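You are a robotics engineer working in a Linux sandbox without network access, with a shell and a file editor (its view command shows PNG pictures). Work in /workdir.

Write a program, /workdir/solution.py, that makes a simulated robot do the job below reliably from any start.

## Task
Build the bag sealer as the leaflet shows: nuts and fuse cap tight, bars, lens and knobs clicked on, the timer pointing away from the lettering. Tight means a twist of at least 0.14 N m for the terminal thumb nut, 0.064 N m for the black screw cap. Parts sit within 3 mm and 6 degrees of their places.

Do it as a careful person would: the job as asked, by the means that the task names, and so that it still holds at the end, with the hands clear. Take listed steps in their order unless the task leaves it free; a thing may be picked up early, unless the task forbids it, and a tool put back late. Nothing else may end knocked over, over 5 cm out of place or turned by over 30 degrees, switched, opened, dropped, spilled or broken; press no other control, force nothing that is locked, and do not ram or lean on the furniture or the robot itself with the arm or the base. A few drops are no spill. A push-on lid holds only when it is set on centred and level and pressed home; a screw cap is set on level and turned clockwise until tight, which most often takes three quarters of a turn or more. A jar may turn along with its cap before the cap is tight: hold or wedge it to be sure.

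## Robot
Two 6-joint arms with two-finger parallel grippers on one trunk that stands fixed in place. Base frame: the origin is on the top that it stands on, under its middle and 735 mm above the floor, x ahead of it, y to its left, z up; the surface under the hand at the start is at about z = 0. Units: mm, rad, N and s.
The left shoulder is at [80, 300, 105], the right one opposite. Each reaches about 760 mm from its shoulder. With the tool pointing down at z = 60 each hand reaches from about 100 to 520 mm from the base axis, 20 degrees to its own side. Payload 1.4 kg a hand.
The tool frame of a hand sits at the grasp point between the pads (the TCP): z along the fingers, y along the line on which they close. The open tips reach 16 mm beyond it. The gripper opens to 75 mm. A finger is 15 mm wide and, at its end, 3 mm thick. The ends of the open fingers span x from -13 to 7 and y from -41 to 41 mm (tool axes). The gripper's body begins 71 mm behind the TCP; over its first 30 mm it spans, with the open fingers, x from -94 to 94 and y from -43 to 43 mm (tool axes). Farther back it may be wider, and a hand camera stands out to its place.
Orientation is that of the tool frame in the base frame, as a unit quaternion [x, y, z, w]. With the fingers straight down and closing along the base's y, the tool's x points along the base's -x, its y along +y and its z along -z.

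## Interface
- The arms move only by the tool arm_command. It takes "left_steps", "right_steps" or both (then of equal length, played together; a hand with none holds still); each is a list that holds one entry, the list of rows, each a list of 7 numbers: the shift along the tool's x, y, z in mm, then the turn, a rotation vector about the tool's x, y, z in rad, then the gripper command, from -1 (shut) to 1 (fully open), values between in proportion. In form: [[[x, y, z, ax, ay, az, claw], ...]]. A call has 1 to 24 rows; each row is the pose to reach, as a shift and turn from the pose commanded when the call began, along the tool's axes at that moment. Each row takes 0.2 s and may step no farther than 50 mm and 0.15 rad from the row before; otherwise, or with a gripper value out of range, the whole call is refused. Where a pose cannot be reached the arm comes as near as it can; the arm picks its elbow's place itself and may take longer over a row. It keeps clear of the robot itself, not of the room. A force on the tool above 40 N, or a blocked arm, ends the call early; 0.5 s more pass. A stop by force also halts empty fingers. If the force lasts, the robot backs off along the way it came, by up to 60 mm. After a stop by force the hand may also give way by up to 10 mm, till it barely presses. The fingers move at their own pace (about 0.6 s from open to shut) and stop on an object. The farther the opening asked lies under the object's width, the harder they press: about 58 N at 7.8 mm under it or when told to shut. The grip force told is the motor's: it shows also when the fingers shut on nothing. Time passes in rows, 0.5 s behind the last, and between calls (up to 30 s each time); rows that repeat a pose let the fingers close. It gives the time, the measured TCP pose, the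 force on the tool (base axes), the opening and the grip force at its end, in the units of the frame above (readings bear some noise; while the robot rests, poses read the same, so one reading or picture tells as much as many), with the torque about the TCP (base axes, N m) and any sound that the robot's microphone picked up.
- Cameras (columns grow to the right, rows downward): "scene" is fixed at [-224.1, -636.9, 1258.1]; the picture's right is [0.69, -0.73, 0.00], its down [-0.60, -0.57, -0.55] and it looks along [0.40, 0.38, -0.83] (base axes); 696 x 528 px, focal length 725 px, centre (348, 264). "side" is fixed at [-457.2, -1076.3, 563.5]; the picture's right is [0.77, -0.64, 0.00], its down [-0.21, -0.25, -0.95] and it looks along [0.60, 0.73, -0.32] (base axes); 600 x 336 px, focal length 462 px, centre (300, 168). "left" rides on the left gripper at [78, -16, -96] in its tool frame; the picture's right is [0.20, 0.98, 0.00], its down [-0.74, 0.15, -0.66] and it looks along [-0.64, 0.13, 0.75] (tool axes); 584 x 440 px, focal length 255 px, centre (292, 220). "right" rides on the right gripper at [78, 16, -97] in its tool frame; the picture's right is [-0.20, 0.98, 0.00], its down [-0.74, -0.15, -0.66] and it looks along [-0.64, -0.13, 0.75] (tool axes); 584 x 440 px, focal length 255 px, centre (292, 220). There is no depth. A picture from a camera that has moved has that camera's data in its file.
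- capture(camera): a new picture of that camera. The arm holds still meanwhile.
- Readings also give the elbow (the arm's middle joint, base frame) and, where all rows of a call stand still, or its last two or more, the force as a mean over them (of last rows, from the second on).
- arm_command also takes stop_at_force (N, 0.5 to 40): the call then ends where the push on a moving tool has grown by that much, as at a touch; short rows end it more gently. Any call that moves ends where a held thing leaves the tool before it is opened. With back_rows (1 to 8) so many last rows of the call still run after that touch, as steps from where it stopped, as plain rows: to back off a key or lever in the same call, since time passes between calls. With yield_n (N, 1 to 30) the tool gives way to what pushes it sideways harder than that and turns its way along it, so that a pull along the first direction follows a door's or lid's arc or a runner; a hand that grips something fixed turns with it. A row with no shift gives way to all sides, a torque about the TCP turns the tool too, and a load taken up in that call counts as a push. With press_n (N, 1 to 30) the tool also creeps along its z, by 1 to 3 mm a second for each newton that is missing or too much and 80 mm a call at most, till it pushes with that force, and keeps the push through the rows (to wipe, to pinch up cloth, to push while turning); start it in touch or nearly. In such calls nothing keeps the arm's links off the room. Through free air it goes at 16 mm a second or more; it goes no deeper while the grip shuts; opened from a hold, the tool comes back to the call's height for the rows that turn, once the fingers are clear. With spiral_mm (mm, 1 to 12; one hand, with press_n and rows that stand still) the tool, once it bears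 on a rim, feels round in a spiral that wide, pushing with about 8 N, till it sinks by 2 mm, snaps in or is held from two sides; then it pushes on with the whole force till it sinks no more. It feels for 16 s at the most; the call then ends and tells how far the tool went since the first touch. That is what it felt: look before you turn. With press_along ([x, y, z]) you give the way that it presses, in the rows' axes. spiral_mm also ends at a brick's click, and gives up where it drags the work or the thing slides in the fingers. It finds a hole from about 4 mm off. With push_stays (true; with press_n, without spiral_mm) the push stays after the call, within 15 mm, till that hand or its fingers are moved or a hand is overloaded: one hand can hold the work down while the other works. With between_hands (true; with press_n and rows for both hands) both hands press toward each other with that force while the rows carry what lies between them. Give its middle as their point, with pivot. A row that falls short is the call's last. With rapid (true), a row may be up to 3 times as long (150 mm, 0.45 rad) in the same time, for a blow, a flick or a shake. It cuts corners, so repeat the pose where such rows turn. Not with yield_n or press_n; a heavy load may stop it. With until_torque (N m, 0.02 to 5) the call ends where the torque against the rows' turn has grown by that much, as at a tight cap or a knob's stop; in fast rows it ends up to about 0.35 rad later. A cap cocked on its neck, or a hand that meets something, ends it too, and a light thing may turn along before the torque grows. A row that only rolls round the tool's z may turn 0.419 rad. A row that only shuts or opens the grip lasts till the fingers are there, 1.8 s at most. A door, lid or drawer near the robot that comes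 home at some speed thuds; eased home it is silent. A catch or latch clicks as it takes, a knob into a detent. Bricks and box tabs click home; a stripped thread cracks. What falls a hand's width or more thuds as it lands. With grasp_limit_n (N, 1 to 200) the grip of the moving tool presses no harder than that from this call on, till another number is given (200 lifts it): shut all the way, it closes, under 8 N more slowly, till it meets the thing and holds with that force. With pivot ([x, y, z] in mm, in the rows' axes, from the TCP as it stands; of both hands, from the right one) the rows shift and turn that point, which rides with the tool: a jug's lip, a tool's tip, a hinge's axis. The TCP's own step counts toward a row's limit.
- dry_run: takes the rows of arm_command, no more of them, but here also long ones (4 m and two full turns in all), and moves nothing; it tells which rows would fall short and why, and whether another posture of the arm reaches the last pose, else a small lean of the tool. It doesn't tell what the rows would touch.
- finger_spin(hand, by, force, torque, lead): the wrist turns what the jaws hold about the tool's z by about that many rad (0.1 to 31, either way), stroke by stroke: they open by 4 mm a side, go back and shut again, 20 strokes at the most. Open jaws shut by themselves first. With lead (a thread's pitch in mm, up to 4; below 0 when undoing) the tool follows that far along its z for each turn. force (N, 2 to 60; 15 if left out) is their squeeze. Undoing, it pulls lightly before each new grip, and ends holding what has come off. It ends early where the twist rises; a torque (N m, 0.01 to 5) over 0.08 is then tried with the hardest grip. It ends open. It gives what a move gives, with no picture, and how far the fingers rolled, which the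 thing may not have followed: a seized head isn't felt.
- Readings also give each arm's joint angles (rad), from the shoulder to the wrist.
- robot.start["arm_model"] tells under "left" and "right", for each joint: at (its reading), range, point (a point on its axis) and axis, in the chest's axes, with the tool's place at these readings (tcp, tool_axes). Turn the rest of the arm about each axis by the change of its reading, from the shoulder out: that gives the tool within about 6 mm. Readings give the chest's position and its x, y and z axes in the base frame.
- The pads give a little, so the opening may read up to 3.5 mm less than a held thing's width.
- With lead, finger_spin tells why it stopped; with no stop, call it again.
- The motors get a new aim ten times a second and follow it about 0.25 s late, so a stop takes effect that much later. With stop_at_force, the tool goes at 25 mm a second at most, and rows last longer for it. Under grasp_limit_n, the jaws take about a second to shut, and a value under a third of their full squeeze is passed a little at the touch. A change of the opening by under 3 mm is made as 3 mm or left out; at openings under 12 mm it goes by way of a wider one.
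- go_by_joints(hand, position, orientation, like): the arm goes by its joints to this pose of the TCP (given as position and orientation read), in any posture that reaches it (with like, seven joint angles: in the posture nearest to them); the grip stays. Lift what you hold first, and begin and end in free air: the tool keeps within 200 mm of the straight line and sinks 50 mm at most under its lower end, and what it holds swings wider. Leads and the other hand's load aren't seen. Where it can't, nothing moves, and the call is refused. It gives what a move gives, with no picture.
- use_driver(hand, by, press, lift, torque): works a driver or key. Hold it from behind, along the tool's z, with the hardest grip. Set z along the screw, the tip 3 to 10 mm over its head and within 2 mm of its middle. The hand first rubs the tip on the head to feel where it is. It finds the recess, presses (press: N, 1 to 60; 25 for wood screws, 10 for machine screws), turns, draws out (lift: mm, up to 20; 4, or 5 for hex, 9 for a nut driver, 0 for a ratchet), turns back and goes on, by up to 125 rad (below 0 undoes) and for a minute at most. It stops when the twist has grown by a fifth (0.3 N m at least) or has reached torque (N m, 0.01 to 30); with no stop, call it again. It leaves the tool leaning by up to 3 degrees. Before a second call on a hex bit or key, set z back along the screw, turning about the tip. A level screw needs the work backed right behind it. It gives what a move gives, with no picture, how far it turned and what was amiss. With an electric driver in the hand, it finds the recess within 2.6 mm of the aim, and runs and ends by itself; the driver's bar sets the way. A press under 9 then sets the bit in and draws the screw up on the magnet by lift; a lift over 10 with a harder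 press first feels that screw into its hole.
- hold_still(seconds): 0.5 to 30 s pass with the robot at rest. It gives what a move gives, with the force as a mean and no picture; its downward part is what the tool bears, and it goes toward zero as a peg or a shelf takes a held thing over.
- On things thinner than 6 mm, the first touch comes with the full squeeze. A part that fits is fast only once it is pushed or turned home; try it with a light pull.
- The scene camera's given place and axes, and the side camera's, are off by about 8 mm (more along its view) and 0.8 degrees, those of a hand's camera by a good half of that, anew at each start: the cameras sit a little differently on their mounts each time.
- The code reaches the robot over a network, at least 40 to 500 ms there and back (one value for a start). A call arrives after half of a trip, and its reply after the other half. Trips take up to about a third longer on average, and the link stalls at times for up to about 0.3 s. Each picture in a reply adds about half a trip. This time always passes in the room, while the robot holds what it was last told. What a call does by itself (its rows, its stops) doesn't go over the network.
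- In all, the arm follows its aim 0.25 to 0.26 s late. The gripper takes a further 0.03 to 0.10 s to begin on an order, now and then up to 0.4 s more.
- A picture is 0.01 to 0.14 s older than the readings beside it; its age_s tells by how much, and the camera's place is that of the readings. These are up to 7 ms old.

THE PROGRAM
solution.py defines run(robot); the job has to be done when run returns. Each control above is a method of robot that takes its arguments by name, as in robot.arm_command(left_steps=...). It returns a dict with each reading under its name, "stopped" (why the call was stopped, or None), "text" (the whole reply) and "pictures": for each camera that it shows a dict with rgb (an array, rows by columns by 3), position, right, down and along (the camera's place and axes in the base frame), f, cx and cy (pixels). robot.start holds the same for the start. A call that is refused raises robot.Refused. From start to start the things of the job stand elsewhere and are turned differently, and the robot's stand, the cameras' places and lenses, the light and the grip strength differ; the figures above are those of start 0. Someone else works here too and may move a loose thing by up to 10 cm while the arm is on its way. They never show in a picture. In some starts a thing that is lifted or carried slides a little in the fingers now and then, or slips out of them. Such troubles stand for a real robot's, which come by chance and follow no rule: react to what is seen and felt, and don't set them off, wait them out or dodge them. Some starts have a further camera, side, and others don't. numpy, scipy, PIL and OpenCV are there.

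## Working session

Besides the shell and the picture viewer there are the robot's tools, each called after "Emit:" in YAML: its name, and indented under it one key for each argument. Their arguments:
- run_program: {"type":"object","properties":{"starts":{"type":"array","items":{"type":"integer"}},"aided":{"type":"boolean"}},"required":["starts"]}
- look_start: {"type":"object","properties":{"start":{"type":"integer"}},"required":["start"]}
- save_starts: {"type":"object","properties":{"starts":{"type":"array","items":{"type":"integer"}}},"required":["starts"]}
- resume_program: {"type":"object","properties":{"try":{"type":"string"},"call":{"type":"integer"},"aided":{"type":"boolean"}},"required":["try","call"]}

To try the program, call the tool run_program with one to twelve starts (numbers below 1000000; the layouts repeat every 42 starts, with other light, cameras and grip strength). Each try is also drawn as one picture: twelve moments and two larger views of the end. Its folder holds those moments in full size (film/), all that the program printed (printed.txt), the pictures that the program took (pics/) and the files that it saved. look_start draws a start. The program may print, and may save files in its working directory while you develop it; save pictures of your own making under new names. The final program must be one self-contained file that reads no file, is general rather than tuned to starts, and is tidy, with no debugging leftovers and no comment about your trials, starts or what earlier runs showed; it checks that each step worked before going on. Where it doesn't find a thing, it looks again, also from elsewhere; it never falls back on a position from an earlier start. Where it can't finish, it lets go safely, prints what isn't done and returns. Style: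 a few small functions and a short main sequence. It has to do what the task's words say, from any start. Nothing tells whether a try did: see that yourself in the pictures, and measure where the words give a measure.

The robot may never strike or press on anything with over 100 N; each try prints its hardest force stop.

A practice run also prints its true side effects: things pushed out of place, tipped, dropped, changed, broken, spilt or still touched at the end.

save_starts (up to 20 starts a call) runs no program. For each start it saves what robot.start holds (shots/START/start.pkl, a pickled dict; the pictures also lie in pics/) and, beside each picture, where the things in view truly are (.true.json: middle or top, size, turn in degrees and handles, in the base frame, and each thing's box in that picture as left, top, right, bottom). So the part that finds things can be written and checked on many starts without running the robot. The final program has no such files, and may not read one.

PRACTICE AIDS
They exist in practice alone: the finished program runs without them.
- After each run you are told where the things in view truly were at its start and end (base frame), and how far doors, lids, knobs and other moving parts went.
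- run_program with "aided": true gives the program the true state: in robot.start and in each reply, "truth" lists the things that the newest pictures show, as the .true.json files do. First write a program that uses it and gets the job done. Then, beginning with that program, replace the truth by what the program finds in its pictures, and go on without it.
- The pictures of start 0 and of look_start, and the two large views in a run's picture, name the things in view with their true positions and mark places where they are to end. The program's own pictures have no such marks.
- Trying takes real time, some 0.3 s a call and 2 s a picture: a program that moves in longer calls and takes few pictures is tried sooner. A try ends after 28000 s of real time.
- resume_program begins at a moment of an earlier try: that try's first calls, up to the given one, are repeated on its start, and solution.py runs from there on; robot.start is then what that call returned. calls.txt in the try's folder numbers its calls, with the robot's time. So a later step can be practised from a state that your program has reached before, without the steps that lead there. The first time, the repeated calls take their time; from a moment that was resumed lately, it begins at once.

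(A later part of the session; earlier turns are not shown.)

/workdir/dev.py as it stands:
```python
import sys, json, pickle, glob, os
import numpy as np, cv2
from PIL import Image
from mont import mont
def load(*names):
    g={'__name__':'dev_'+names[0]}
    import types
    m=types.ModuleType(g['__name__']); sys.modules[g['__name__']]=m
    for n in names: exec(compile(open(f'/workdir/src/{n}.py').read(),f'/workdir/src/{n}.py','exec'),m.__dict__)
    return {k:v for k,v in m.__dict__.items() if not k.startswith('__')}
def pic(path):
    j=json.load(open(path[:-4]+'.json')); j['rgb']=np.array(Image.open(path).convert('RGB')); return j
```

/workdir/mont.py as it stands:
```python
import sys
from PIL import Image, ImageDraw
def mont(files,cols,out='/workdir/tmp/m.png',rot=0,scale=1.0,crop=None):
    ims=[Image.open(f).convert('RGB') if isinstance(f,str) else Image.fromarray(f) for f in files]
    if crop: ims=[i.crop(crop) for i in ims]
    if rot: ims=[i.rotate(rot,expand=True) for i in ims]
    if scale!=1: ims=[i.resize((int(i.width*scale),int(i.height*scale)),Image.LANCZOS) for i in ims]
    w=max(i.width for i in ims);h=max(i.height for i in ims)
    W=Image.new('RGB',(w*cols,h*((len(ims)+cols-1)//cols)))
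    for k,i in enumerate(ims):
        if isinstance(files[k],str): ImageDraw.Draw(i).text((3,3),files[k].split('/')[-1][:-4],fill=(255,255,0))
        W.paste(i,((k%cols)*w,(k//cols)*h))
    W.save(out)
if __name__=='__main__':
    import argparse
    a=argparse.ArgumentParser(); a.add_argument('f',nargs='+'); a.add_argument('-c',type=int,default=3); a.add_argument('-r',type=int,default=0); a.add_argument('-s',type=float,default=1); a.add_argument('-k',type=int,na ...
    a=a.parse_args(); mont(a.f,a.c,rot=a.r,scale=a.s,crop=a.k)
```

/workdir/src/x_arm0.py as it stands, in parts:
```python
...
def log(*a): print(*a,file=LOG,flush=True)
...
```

Emit:
run_program:
  starts: [1,2,3,7,9,10,12,16]
  aided: true

```text
start 1: the program ran to its end; ended at 389 s after 212 calls; force stops 0; side effects: none; picture: runs/014_start1/film.png
truly, at the start (base frame, mm): sealer body middle [238.0, 60.0, 53.0], turned -115.0 degrees; white insulator bar middle [343.0, 398.0, 14.0], turned -91.0 degrees; heating strip middle [397.0, 396.0, 17.0], turned -91.0 degrees; brown non-stick cover middle [449.0, 395.0, 16.0], turned -91.0 degrees; return spring middle [259.0, 378.0, 27.0], turned -177.0 degrees; sealer arm middle [421.0, 110.0, 31.0], turned -81.0 degrees; red hinge pin middle [365.0, -349.0, 15.0], turned -7.0 degrees; terminal thumb nut middle [470.0, 314.0, 13.0], turned 84.0 degrees; terminal thumb nut middle [269.0, 491.0, 13.0], turned -137.0 degrees; clamp bar middle [405.0, -220.0, 21.0], turned -90.0 degrees; clamp bar middle [453.0, -220.0, 21.0], turned -90.0 degrees; black push knob middle [440.0, -315.0, 23.0], turned -90.0 degrees; black screw cap middle [218.0, -200.0, 12.0], turned 180.0 degrees; orange lamp lens middle [288.0,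 -333.0, 14.0], turned -27.0 degrees; white timer knob middle [344.0, -189.0, 15.0], turned -135.0 degrees; sealer fittings tray middle [365.0, -255.0, 9.0], turned -90.0 degrees
truly, at the end (base frame, mm): sealer body middle [238.0, 60.0, 53.0], turned -115.0 degrees; white insulator bar middle [343.0, 398.0, 14.0], turned -91.0 degrees; heating strip middle [397.0, 396.0, 17.0], turned -91.0 degrees; brown non-stick cover middle [449.0, 395.0, 16.0], turned -91.0 degrees; return spring middle [259.0, 378.0, 27.0], turned -177.0 degrees; sealer arm middle [421.0, 110.0, 31.0], turned -81.0 degrees; red hinge pin middle [365.0, -349.0, 15.0], turned -7.0 degrees; terminal thumb nut middle [470.0, 314.0, 13.0], turned 84.0 degrees; terminal thumb nut middle [269.0, 491.0, 13.0], turned -137.0 degrees; clamp bar middle [405.0, -220.0, 21.0], turned -90.0 degrees; clamp bar middle [453.0, -220.0, 21.0], turned -90.0 degrees; black push knob middle [440.0, -315.0, 23.0], turned -90.0 degrees; black screw cap middle [218.0, -200.0, 12.0], turned 180.0 degrees; orange lamp lens middle [288.0, -333.0, 14.0], turned -27.0 degrees; white timer knob middle [344.0, -189.0, 15.0], turned -135.0 degrees; sealer parts tray middle [365.0, 397.0, 9.0], turned -91.0 degrees

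start 2: the program ran to its end; ended at 417 s after 209 calls; force stops 0; side effects: none; picture: runs/014_start2/film.png
truly, at the start (base frame, mm): sealer body middle [270.0, -28.0, 53.0], turned -93.0 degrees; white insulator bar middle [343.0, 285.0, 14.0], turned -90.0 degrees; heating strip middle [397.0, 285.0, 17.0], turned -90.0 degrees; brown non-stick cover middle [449.0, 285.0, 16.0], turned -90.0 degrees; return spring middle [259.0, 236.0, 27.0], turned 100.0 degrees; sealer arm middle [428.0, -22.0, 31.0], turned -89.0 degrees; red hinge pin middle [363.0, -437.0, 15.0], turned -116.0 degrees; terminal thumb nut middle [267.0, 357.0, 13.0], turned 134.0 degrees; terminal thumb nut middle [494.0, 363.0, 9.0], turned 100.0 degrees; clamp bar middle [405.0, -320.0, 21.0], turned -90.0 degrees; clamp bar middle [358.0, -323.0, 13.0], turned 63.0 degrees; black push knob middle [469.0, -411.0, 23.0], turned -92.0 degrees; black screw cap middle [441.0, -300.0, 18.0], turned -24.0 degrees; orange lamp lens middle [360.0, -241.0, 8.0], turned 9.0 degrees; white timer knob middle [294.0, -441.0, 15.0], turned 80.0 degrees; sealer parts tray middle [365.0, 285.0, 9.0], turned -90.0 degrees
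truly, at the end (base frame, mm): sealer body middle [270.0, -28.0, 53.0], turned -93.0 degrees; white insulator bar middle [343.0, 285.0, 14.0], turned -90.0 degrees; heating strip middle [397.0, 285.0, 17.0], turned -90.0 degrees; brown non-stick cover middle [449.0, 285.0, 16.0], turned -90.0 degrees; return spring middle [259.0, 236.0, 27.0], turned 100.0 degrees; sealer arm middle [428.0, -22.0, 31.0], turned -89.0 degrees; red hinge pin middle [363.0, -437.0, 15.0], turned -116.0 degrees; terminal thumb nut middle [267.0, 357.0, 13.0], turned 134.0 degrees; terminal thumb nut middle [494.0, 363.0, 9.0], turned 100.0 degrees; clamp bar middle [405.0, -320.0, 21.0], turned -90.0 degrees; clamp bar middle [358.0, -323.0, 13.0], turned 63.0 degrees; black push knob middle [469.0, -411.0, 23.0], turned -92.0 degrees; black screw cap middle [441.0, -300.0, 18.0], turned -24.0 degrees; orange lamp lens middle [360.0, -241.0, 8.0], turned 9.0 degrees; white timer knob middle [294.0, -441.0, 15.0], turned 80.0 degrees; sealer fittings tray middle [365.0, -355.0, 9.0], turned -90.0 degrees

start 3: the program ran to its end; ended at 365 s after 195 calls; force stops 0; side effects: none; picture: runs/014_start3/film.png
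truly, at the start (base frame, mm): sealer body middle [315.0, 116.0, 53.0], turned -94.0 degrees; white insulator bar middle [343.0, 435.0, 14.0], turned -90.0 degrees; heating strip middle [397.0, 435.0, 17.0], turned -90.0 degrees; brown non-stick cover middle [449.0, 435.0, 16.0], turned -90.0 degrees; return spring middle [139.0, 406.0, 21.0], turned -42.0 degrees; sealer arm middle [438.0, 95.0, 31.0], turned -95.0 degrees; red hinge pin middle [280.0, -247.0, 15.0], turned 120.0 degrees; fuse middle [285.0, -140.0, 22.0], turned -90.0 degrees; terminal thumb nut middle [228.0, 509.0, 7.0], turned -61.0 degrees; terminal thumb nut middle [341.0, 551.0, 9.0], turned -168.0 degrees; clamp bar middle [392.0, -184.0, 13.0], turned 92.0 degrees; clamp bar middle [453.0, -170.0, 21.0], turned -90.0 degrees; black push knob middle [431.0, -278.0, 23.0], turned 92.0 degrees; black screw cap middle [297.0, -185.0, 18.0], turned -122.0 degrees; orange lamp lens middle [285.0, -293.0, 14.0], turned 176.0 degrees; white timer knob middle [340.0, -121.0, 15.0], turned 155.0 degrees
truly, at the end (base frame, mm): sealer body middle [315.0, 116.0, 53.0], turned -94.0 degrees; white insulator bar middle [343.0, 435.0, 14.0], turned -90.0 degrees; heating strip middle [397.0, 435.0, 17.0], turned -90.0 degrees; brown non-stick cover middle [449.0, 435.0, 16.0], turned -90.0 degrees; return spring middle [139.0, 406.0, 21.0], turned -42.0 degrees; sealer arm middle [438.0, 95.0, 31.0], turned -95.0 degrees; red hinge pin middle [280.0, -247.0, 15.0], turned 120.0 degrees; fuse middle [285.0, -140.0, 22.0], turned -90.0 degrees; terminal thumb nut middle [228.0, 509.0, 7.0], turned -61.0 degrees; terminal thumb nut middle [341.0, 551.0, 9.0], turned -168.0 degrees; clamp bar middle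 [392.0, -184.0, 13.0], turned 92.0 degrees; clamp bar middle [453.0, -170.0, 21.0], turned -90.0 degrees; black push knob middle [431.0, -278.0, 23.0], turned 92.0 degrees; black screw cap middle [297.0, -185.0, 18.0], turned -122.0 degrees; orange lamp lens middle [285.0, -293.0, 14.0], turned 176.0 degrees; white timer knob middle [340.0, -121.0, 15.0], turned 155.0 degrees

start 7: the program ran to its end; ended at 450 s after 205 calls; force stops 0; side effects: none; picture: runs/014_start7/film.png
truly, at the start (base frame, mm): sealer body middle [245.0, 127.0, 53.0], turned 92.0 degrees; white insulator bar middle [343.0, 435.0, 14.0], turned -90.0 degrees; heating strip middle [397.0, 435.0, 17.0], turned -90.0 degrees; brown non-stick cover middle [449.0, 435.0, 16.0], turned -90.0 degrees; return spring middle [209.0, 351.0, 21.0], turned -32.0 degrees; sealer arm middle [441.0, 92.0, 31.0], turned -86.0 degrees; red hinge pin middle [346.0, -247.0, 15.0], turned 130.0 degrees; terminal thumb nut middle [256.0, 512.0, 13.0], turned -164.0 degrees; terminal thumb nut middle [494.0, 410.0, 9.0], turned 25.0 degrees; clamp bar middle [401.0, -185.0, 21.0], turned -91.0 degrees; clamp bar middle [449.0, -185.0, 21.0], turned -91.0 degrees; black push knob middle [434.0, -280.0, 23.0], turned -91.0 degrees; black screw cap middle [264.0, -169.0, 17.0], turned 78.0 degrees; orange lamp lens middle [263.0, -253.0, 14.0], turned 50.0 degrees; white timer knob middle [334.0, -147.0, 15.0], turned -142.0 degrees; sealer fittings tray middle [360.0, -219.0, 9.0], turned -91.0 degrees
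truly, at the end (base frame, mm): sealer body middle [245.0, 127.0, 53.0], turned 92.0 degrees; white insulator bar middle [343.0, 435.0, 14.0], turned -90.0 degrees; heating strip middle [397.0, 435.0, 17.0], turned -90.0 degrees; brown non-stick cover middle [449.0, 435.0, 16.0], turned -90.0 degrees; return spring middle [209.0, 351.0, 21.0], turned -32.0 degrees; sealer arm middle [441.0, 92.0, 31.0], turned -86.0 degrees; red hinge pin middle [346.0, -247.0, 15.0], turned 130.0 degrees; terminal thumb nut middle [256.0, 512.0, 13.0], turned -164.0 degrees; terminal thumb nut middle [494.0, 410.0, 9.0], turned 25.0 degrees; clamp bar middle [401.0, -185.0, 21.0], turned -91.0 degrees; clamp bar middle [449.0, -185.0, 21.0], turned -91.0 degrees; black push knob middle [434.0, -280.0, 23.0], turned -91.0 degrees; black screw cap middle [264.0, -169.0, 17.0], turned 78.0 degrees; orange lamp lens middle [263.0, -253.0, 14.0], turned 50.0 degrees; white timer knob middle [334.0, -147.0, 15.0], turned -142.0 degrees; sealer parts tray middle [365.0, 435.0, 9.0], turned -90.0 degrees

start 9: the program ran to its end; ended at 427 s after 207 calls; force stops 0; side effects: none; picture: runs/014_start9/film.png
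truly, at the start (base frame, mm): sealer body middle [248.0, 74.0, 53.0], turned -86.0 degrees; white insulator bar middle [346.0, 400.0, 14.0], turned -90.0 degrees; heating strip middle [400.0, 401.0, 17.0], turned -90.0 degrees; brown non-stick cover middle [453.0, 375.0, 16.0], turned 74.0 degrees; return spring middle [200.0, 322.0, 21.0], turned -178.0 degrees; sealer arm middle [399.0, 65.0, 31.0], turned -99.0 degrees; red hinge pin middle [335.0, -354.0, 14.0], turned 33.0 degrees; terminal thumb nut middle [261.0, 475.0, 13.0], turned 96.0 degrees; terminal thumb nut middle [293.0, 400.0, 13.0], turned -90.0 degrees; clamp bar middle [405.0, -220.0, 21.0], turned -90.0 degrees; clamp bar middle [453.0, -220.0, 21.0], turned -90.0 degrees; black push knob middle [440.0, -315.0, 23.0], turned -90.0 degrees; black screw cap middle [346.0, -268.0, 18.0], turned 87.0 degrees; orange lamp lens middle [192.0, -219.0, 8.0], turned 105.0 degrees; white timer knob middle [343.0, -215.0, 15.0], turned -90.0 degrees; sealer fittings tray middle [365.0, -255.0, 9.0], turned -90.0 degrees
truly, at the end (base frame, mm): sealer body middle [248.0, 74.0, 53.0], turned -86.0 degrees; white insulator bar middle [346.0, 400.0, 14.0], turned -90.0 degrees; heating strip middle [400.0, 401.0, 17.0], turned -90.0 degrees; brown non-stick cover middle [453.0, 375.0, 16.0], turned 74.0 degrees; return spring middle [200.0, 322.0, 21.0], turned -178.0 degrees; sealer arm middle [399.0, 65.0, 31.0], turned -99.0 degrees; red hinge pin middle [335.0, -354.0, 14.0], turned 33.0 degrees; terminal thumb nut middle [261.0, 475.0, 13.0], turned 96.0 degrees; terminal thumb nut middle [293.0, 400.0, 13.0], turned -90.0 degrees; clamp bar middle [405.0, -220.0, 21.0], turned -90.0 degrees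; clamp bar middle [453.0, -220.0, 21.0], turned -90.0 degrees; black push knob middle [440.0, -315.0, 23.0], turned -90.0 degrees; black screw cap middle [346.0, -268.0, 18.0], turned 87.0 degrees; orange lamp lens middle [192.0, -219.0, 8.0], turned 105.0 degrees; white timer knob middle [343.0, -215.0, 15.0], turned -90.0 degrees; sealer parts tray middle [368.0, 401.0, 9.0], turned -90.0 degrees

start 10: the program ran to its end; ended at 421 s after 219 calls; force stops 0; side effects: none; picture: runs/014_start10/film.png
truly, at the start (base frame, mm): sealer body middle [247.0, -32.0, 53.0], turned -78.0 degrees; white insulator bar middle [343.0, 285.0, 14.0], turned -90.0 degrees; heating strip middle [397.0, 285.0, 17.0], turned -90.0 degrees; brown non-stick cover middle [449.0, 285.0, 16.0], turned -90.0 degrees; return spring middle [206.0, 234.0, 21.0], turned -62.0 degrees; sealer arm middle [386.0, -19.0, 31.0], turned -92.0 degrees; red hinge pin middle [236.0, -446.0, 15.0], turned 128.0 degrees; fuse middle [248.0, -282.0, 22.0], turned -90.0 degrees; terminal thumb nut middle [256.0, 309.0, 13.0], turned 52.0 degrees; terminal thumb nut middle [494.0, 374.0, 9.0], turned -164.0 degrees; clamp bar middle [324.0, -329.0, 13.0], turned -139.0 degrees; clamp bar middle [417.0, -311.0, 21.0], turned -90.0 degrees; black push knob middle [432.0, -404.0, 23.0], turned -74.0 degrees; black screw cap middle [249.0, -337.0, 21.0], turned -90.0 degrees; orange lamp lens middle [349.0, -490.0, 8.0], turned 136.0 degrees; white timer knob middle [324.0, -261.0, 15.0], turned 60.0 degrees
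truly, at the end (base frame, mm): sealer body middle [247.0, -32.0, 53.0], turned -78.0 degrees; white insulator bar middle [343.0, 285.0, 14.0], turned -90.0 degrees; heating strip middle [397.0, 285.0, 17.0], turned -90.0 degrees; brown non-stick cover middle [443.0, 256.0, 16.0], turned -91.0 degrees; return spring middle [206.0, 234.0, 21.0], turned -62.0 degrees; sealer arm middle [386.0, -19.0, 31.0], turned -92.0 degrees; red hinge pin middle [236.0, -446.0, 15.0], turned 128.0 degrees; fuse middle [248.0, -282.0, 22.0], turned -90.0 degrees; terminal thumb nut middle [256.0, 309.0, 13.0], turned 52.0 degrees; clamp bar middle [324.0, -329.0, 13.0], turned -139.0 degrees; clamp bar middle [417.0, -311.0, 21.0], turned -90.0 degrees; black push knob middle [432.0, -404.0, 23.0], turned -74.0 degrees; black screw cap middle [249.0, -337.0, 21.0], turned -90.0 degrees; orange lamp lens middle [349.0, -490.0, 8.0], turned 136.0 degrees; white timer knob middle [324.0, -261.0, 15.0], turned 60.0 degrees; sealer fittings tray middle [329.0, -347.0, 9.0], turned -90.0 degrees

start 12: the program ran to its end; ended at 402 s after 205 calls; force stops 0; side effects: none; picture: runs/014_start12/film.png
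truly, at the start (base frame, mm): sealer body middle [257.0, 101.0, 53.0], turned -84.0 degrees; white insulator bar middle [355.0, 453.0, 14.0], turned -90.0 degrees; heating strip middle [409.0, 452.0, 17.0], turned -90.0 degrees; brown non-stick cover middle [449.0, 498.0, 16.0], turned 87.0 degrees; return spring middle [212.0, 321.0, 21.0], turned 145.0 degrees; sealer arm middle [434.0, 146.0, 31.0], turned -94.0 degrees; red hinge pin middle [337.0, -327.0, 15.0], turned -165.0 degrees; fuse middle [262.0, -151.0, 22.0], turned -89.0 degrees; terminal thumb nut middle [237.0, 545.0, 10.0], turned 96.0 degrees; terminal thumb nut middle [302.0, 453.0, 13.0], turned -90.0 degrees; clamp bar middle [383.0, -180.0, 21.0], turned -89.0 degrees; clamp bar middle [431.0, -179.0, 21.0], turned -89.0 degrees; black push knob middle [414.0, -304.0, 23.0], turned 23.0 degrees; black screw cap middle [247.0, -239.0, 18.0], turned 26.0 degrees; orange lamp lens middle [304.0, -230.0, 14.0], turned -178.0 degrees; white timer knob middle [326.0, -133.0, 15.0], turned -178.0 degrees
truly, at the end (base frame, mm): sealer body middle [257.0, 101.0, 53.0], turned -84.0 degrees; white insulator bar middle [355.0, 453.0, 14.0], turned -90.0 degrees; heating strip middle [409.0, 452.0, 17.0], turned -90.0 degrees; brown non-stick cover middle [449.0, 498.0, 16.0], turned 87.0 degrees; return spring middle [212.0, 321.0, 21.0], turned 145.0 degrees; sealer arm middle [434.0, 146.0, 31.0], turned -94.0 degrees; red hinge pin middle [337.0, -327.0, 15.0], turned -165.0 degrees; fuse middle [262.0, -151.0, 22.0], turned -89.0 degrees; terminal thumb nut middle [237.0, 545.0, 10.0], turned 96.0 degrees; terminal thumb nut middle [302.0, 453.0, 13.0], turned -90.0 degrees; clamp bar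 middle [383.0, -180.0, 21.0], turned -89.0 degrees; clamp bar middle [431.0, -179.0, 21.0], turned -89.0 degrees; black push knob middle [414.0, -304.0, 23.0], turned 23.0 degrees; black screw cap middle [247.0, -239.0, 18.0], turned 26.0 degrees; orange lamp lens middle [304.0, -230.0, 14.0], turned -178.0 degrees; white timer knob middle [326.0, -133.0, 15.0], turned -178.0 degrees

start 16: the program ran to its end; ended at 383 s after 201 calls; force stops 0; side effects: none; picture: runs/014_start16/film.png
truly, at the start (base frame, mm): sealer body middle [305.0, 56.0, 53.0], turned -91.0 degrees; white insulator bar middle [352.0, 393.0, 14.0], turned -90.0 degrees; heating strip middle [406.0, 393.0, 17.0], turned -90.0 degrees; brown non-stick cover middle [458.0, 392.0, 16.0], turned -90.0 degrees; return spring middle [118.0, 243.0, 21.0], turned 68.0 degrees; sealer arm middle [446.0, 92.0, 31.0], turned -96.0 degrees; red hinge pin middle [329.0, -346.0, 15.0], turned -73.0 degrees; fuse middle [270.0, -237.0, 22.0], turned -81.0 degrees; terminal thumb nut middle [110.0, 463.0, 7.0], turned 21.0 degrees; terminal thumb nut middle [236.0, 406.0, 7.0], turned -110.0 degrees; clamp bar middle [393.0, -248.0, 21.0], turned -81.0 degrees; clamp bar middle [441.0, -240.0, 21.0], turned -81.0 degrees; black push knob middle [458.0, -348.0, 23.0], turned -56.0 degrees; black screw cap middle [279.0, -291.0, 21.0], turned -81.0 degrees; orange lamp lens middle [348.0, -302.0, 14.0], turned -112.0 degrees; white timer knob middle [344.0, -203.0, 15.0], turned -131.0 degrees
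truly, at the end (base frame, mm): sealer body middle [305.0, 56.0, 53.0], turned -91.0 degrees; white insulator bar middle [352.0, 393.0, 14.0], turned -90.0 degrees; heating strip middle [406.0, 393.0, 17.0], turned -90.0 degrees; brown non-stick cover middle [458.0, 392.0, 16.0], turned -90.0 degrees; return spring middle [118.0, 243.0, 21.0], turned 68.0 degrees; sealer arm middle [446.0, 92.0, 31.0], turned -96.0 degrees; red hinge pin middle [329.0, -346.0, 15.0], turned -73.0 degrees; fuse middle [270.0, -237.0, 22.0], turned -81.0 degrees; terminal thumb nut middle [110.0, 463.0, 7.0], turned 21.0 degrees; terminal thumb nut middle [236.0, 406.0, 7.0], turned -110.0 degrees; clamp bar middle [393.0, -248.0, 21.0], turned -81.0 degrees; clamp bar middle [441.0, -240.0, 21.0], turned -81.0 degrees; black push knob middle [458.0, -348.0, 23.0], turned -56.0 degrees; black screw cap middle [279.0, -291.0, 21.0], turned -81.0 degrees; orange lamp lens middle [348.0, -302.0, 14.0], turned -112.0 degrees; white timer knob middle [344.0, -203.0, 15.0], turned -131.0 degrees
```

```bash
cd /workdir; for d in $(ls -d runs/* | tail -8); do echo $d $(grep -c . $d/log.txt) $(grep STOP $d/log.txt | cut -c1-150| head -2); done; df -h . | tail -1
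```

```text
runs/014_start1 0
runs/014_start10 0
runs/014_start12 0
runs/014_start16 0
runs/014_start2 0
runs/014_start3 0
runs/014_start7 0
runs/014_start9 0
/dev/vda        252G  2.2G   79G   3% /
```

```bash
cd /workdir
cat >> dev.py <<'E'
STARTS=[1,2,3,7,9,10,12,16]
def data(s,run='014'):
    D=pickle.load(open(f'/workdir/runs/{run}_start{s}/data.pkl','rb'))
    for v in D['views']: v['pic']['rgb']=cv2.imdecode(v['pic']['rgb'],1)
    return D
E
python3 - <<'E'
from dev import *
ims=[]
for s in STARTS:
    V=data(s)['views']; S=[v for v in V if v['tag']=='survey']
    ims+=[S[i]['pic']['rgb'][:250][::-1,::-1].copy() for i in (7,22)]
mont(ims,4,scale=.85)
E
```

```text
(no output)
```

View /workdir/tmp/m.png

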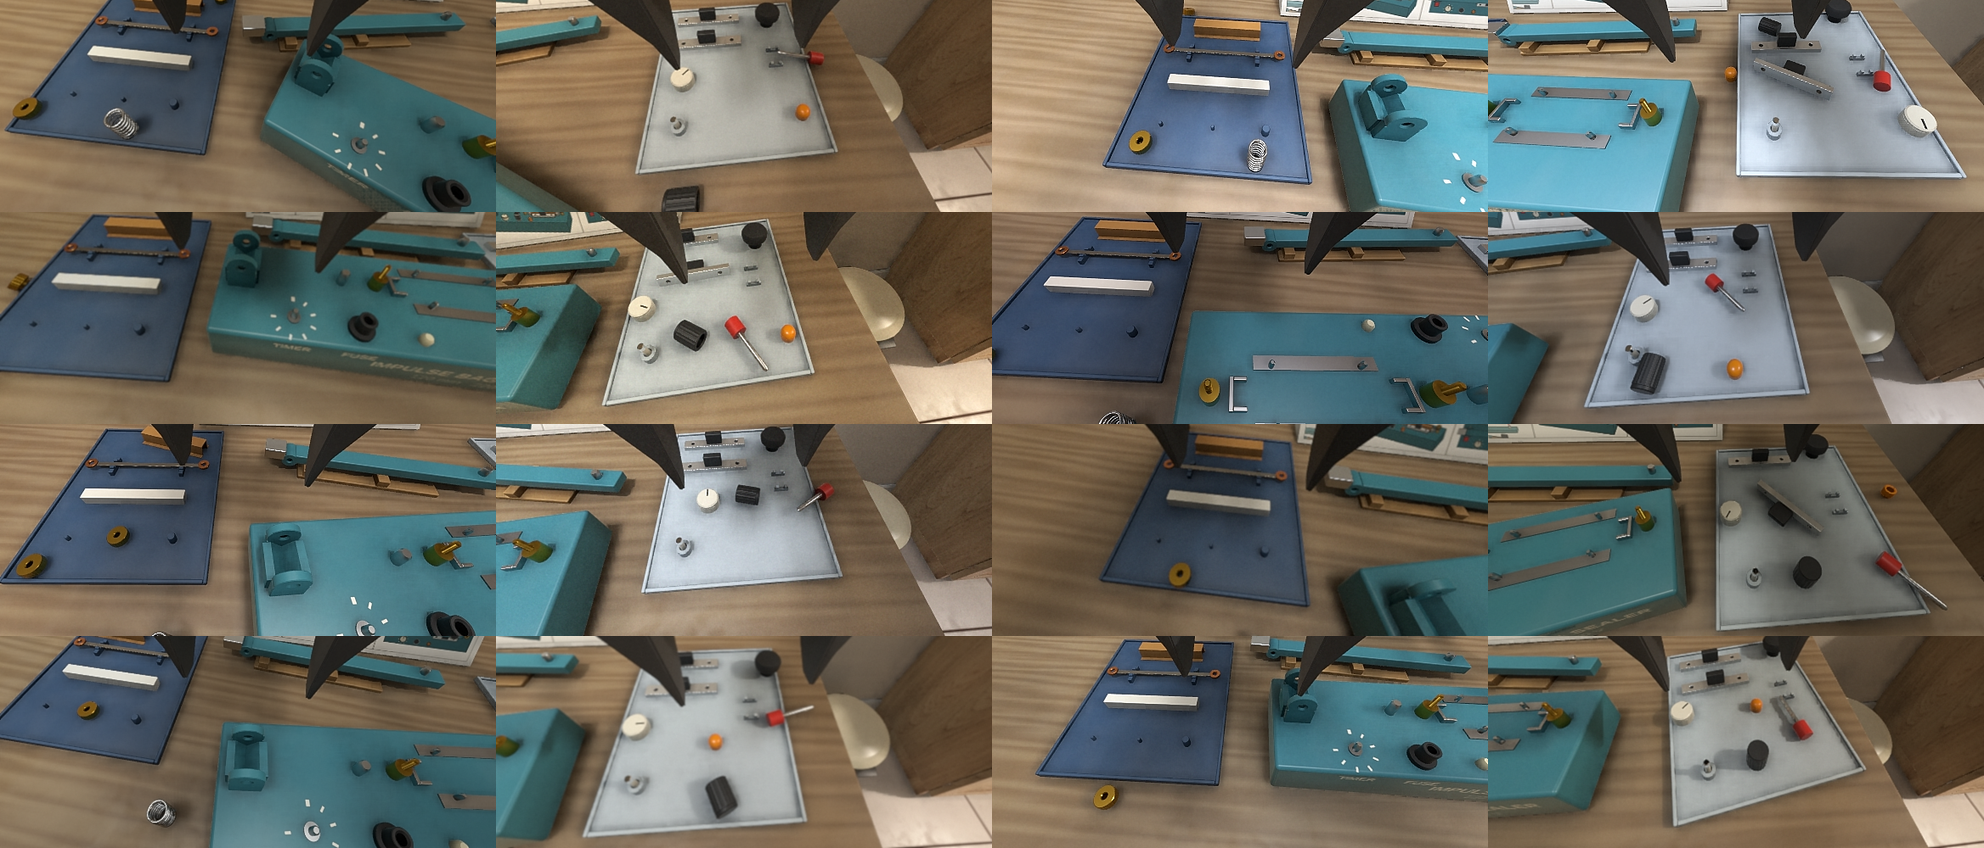

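```bash
cd /workdir; python3 - <<'E'
from dev import *
def tint(rgb):
    v=np.log(rgb.astype('f')+12); return np.stack([v[...,0]-v[...,1],v[...,2]-v[...,1],v.mean(-1)],-1)
for s in STARTS:
    V=data(s)['views']
    for side in('left','right'):
        W=[];T=[];F=[]
        for v in V:
            if v['side']!=side: continue
            t=tint(v['pic']['rgb'][:200]); a,b,l=t.reshape(-1,3).T
            w=(a>.08)&(a<.4)&(b<-.1)&(b>-.5); tl=(a<-.3)&(b<.3)
            if w.sum()>8000: W.append(np.median(t.reshape(-1,3)[w],0))
            if tl.sum()>8000: T.append(np.median(t.reshape(-1,3)[tl],0))
            F.append(np.median(tint(v['pic']['rgb'][400:435,200:400]).reshape(-1,3),0))
        f=lambda A:' '.join('%5.2f±%.2f'%x for x in zip(np.mean(A,0),np.std(A,0)))
        print(s,side[0],'wood',f(W),'| teal',f(T),'| grip',f(F))
E
```

```text
1 l wood  0.18±0.01 -0.27±0.02  4.71±0.11 | teal -0.45±0.03  0.02±0.01  4.53±0.10 | grip  0.07±0.02 -0.12±0.02  3.75±0.16
1 r wood  0.21±0.02 -0.29±0.03  4.65±0.10 | teal -0.39±0.03 -0.02±0.02  4.54±0.19 | grip  0.08±0.01 -0.11±0.02  3.70±0.10
2 l wood  0.15±0.01 -0.20±0.02  5.03±0.10 | teal -0.50±0.03  0.09±0.01  4.82±0.16 | grip  0.02±0.01 -0.01±0.02  3.87±0.15
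2 r wood  0.14±0.02 -0.19±0.02  4.92±0.16 | teal -0.49±0.04  0.10±0.01  4.81±0.20 | grip  0.03±0.02 -0.04±0.02  3.74±0.09
3 l wood  0.18±0.02 -0.28±0.02  4.71±0.14 | teal -0.46±0.03  0.01±0.01  4.65±0.10 | grip  0.09±0.02 -0.16±0.02  3.78±0.14
3 r wood  0.19±0.02 -0.30±0.02  4.88±0.12 | teal -0.44±0.03 -0.02±0.01  4.75±0.13 | grip  0.08±0.01 -0.14±0.01  4.14±0.10
7 l wood  0.18±0.01 -0.20±0.01  4.62±0.08 | teal -0.43±0.03  0.09±0.01  4.40±0.14 | grip  0.08±0.02 -0.07±0.02  3.49±0.17
7 r wood  0.14±0.01 -0.18±0.02  4.69±0.11 | teal -0.49±0.03  0.11±0.02  4.49±0.19 | grip  0.03±0.02 -0.03±0.02  3.50±0.12
9 l wood  0.18±0.01 -0.23±0.02  4.73±0.09 | teal -0.46±0.03  0.06±0.01  4.59±0.14 | grip  0.05±0.01 -0.05±0.01  3.79±0.11
9 r wood  0.16±0.02 -0.21±0.02  4.82±0.12 | teal -0.47±0.03  0.08±0.01  4.85±0.16 | grip  0.03±0.01 -0.03±0.02  3.85±0.09
10 l wood  0.18±0.01 -0.26±0.02  4.54±0.11 | teal -0.44±0.04  0.03±0.01  4.39±0.20 | grip  0.07±0.02 -0.11±0.02  3.50±0.15
10 r wood  0.18±0.01 -0.28±0.02  4.49±0.09 | teal -0.43±0.03  0.00±0.01  4.45±0.17 | grip  0.05±0.01 -0.10±0.01  3.55±0.09
12 l wood  0.16±0.01 -0.23±0.01  4.72±0.10 | teal -0.45±0.03  0.05±0.01  4.56±0.10 | grip  0.03±0.01 -0.05±0.02  3.91±0.12
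12 r wood  0.17±0.02 -0.24±0.03  4.81±0.09 | teal -0.44±0.03  0.04±0.02  4.69±0.17 | grip  0.05±0.01 -0.08±0.02  4.04±0.09
16 l wood  0.15±0.01 -0.21±0.02  4.72±0.08 | teal -0.46±0.02  0.07±0.01  4.60±0.12 | grip  0.04±0.02 -0.05±0.03  3.61±0.22
16 r wood  0.18±0.02 -0.26±0.03  4.73±0.11 | teal -0.46±0.03  0.03±0.02  4.62±0.10 | grip  0.07±0.01 -0.10±0.01  3.94±0.15
```

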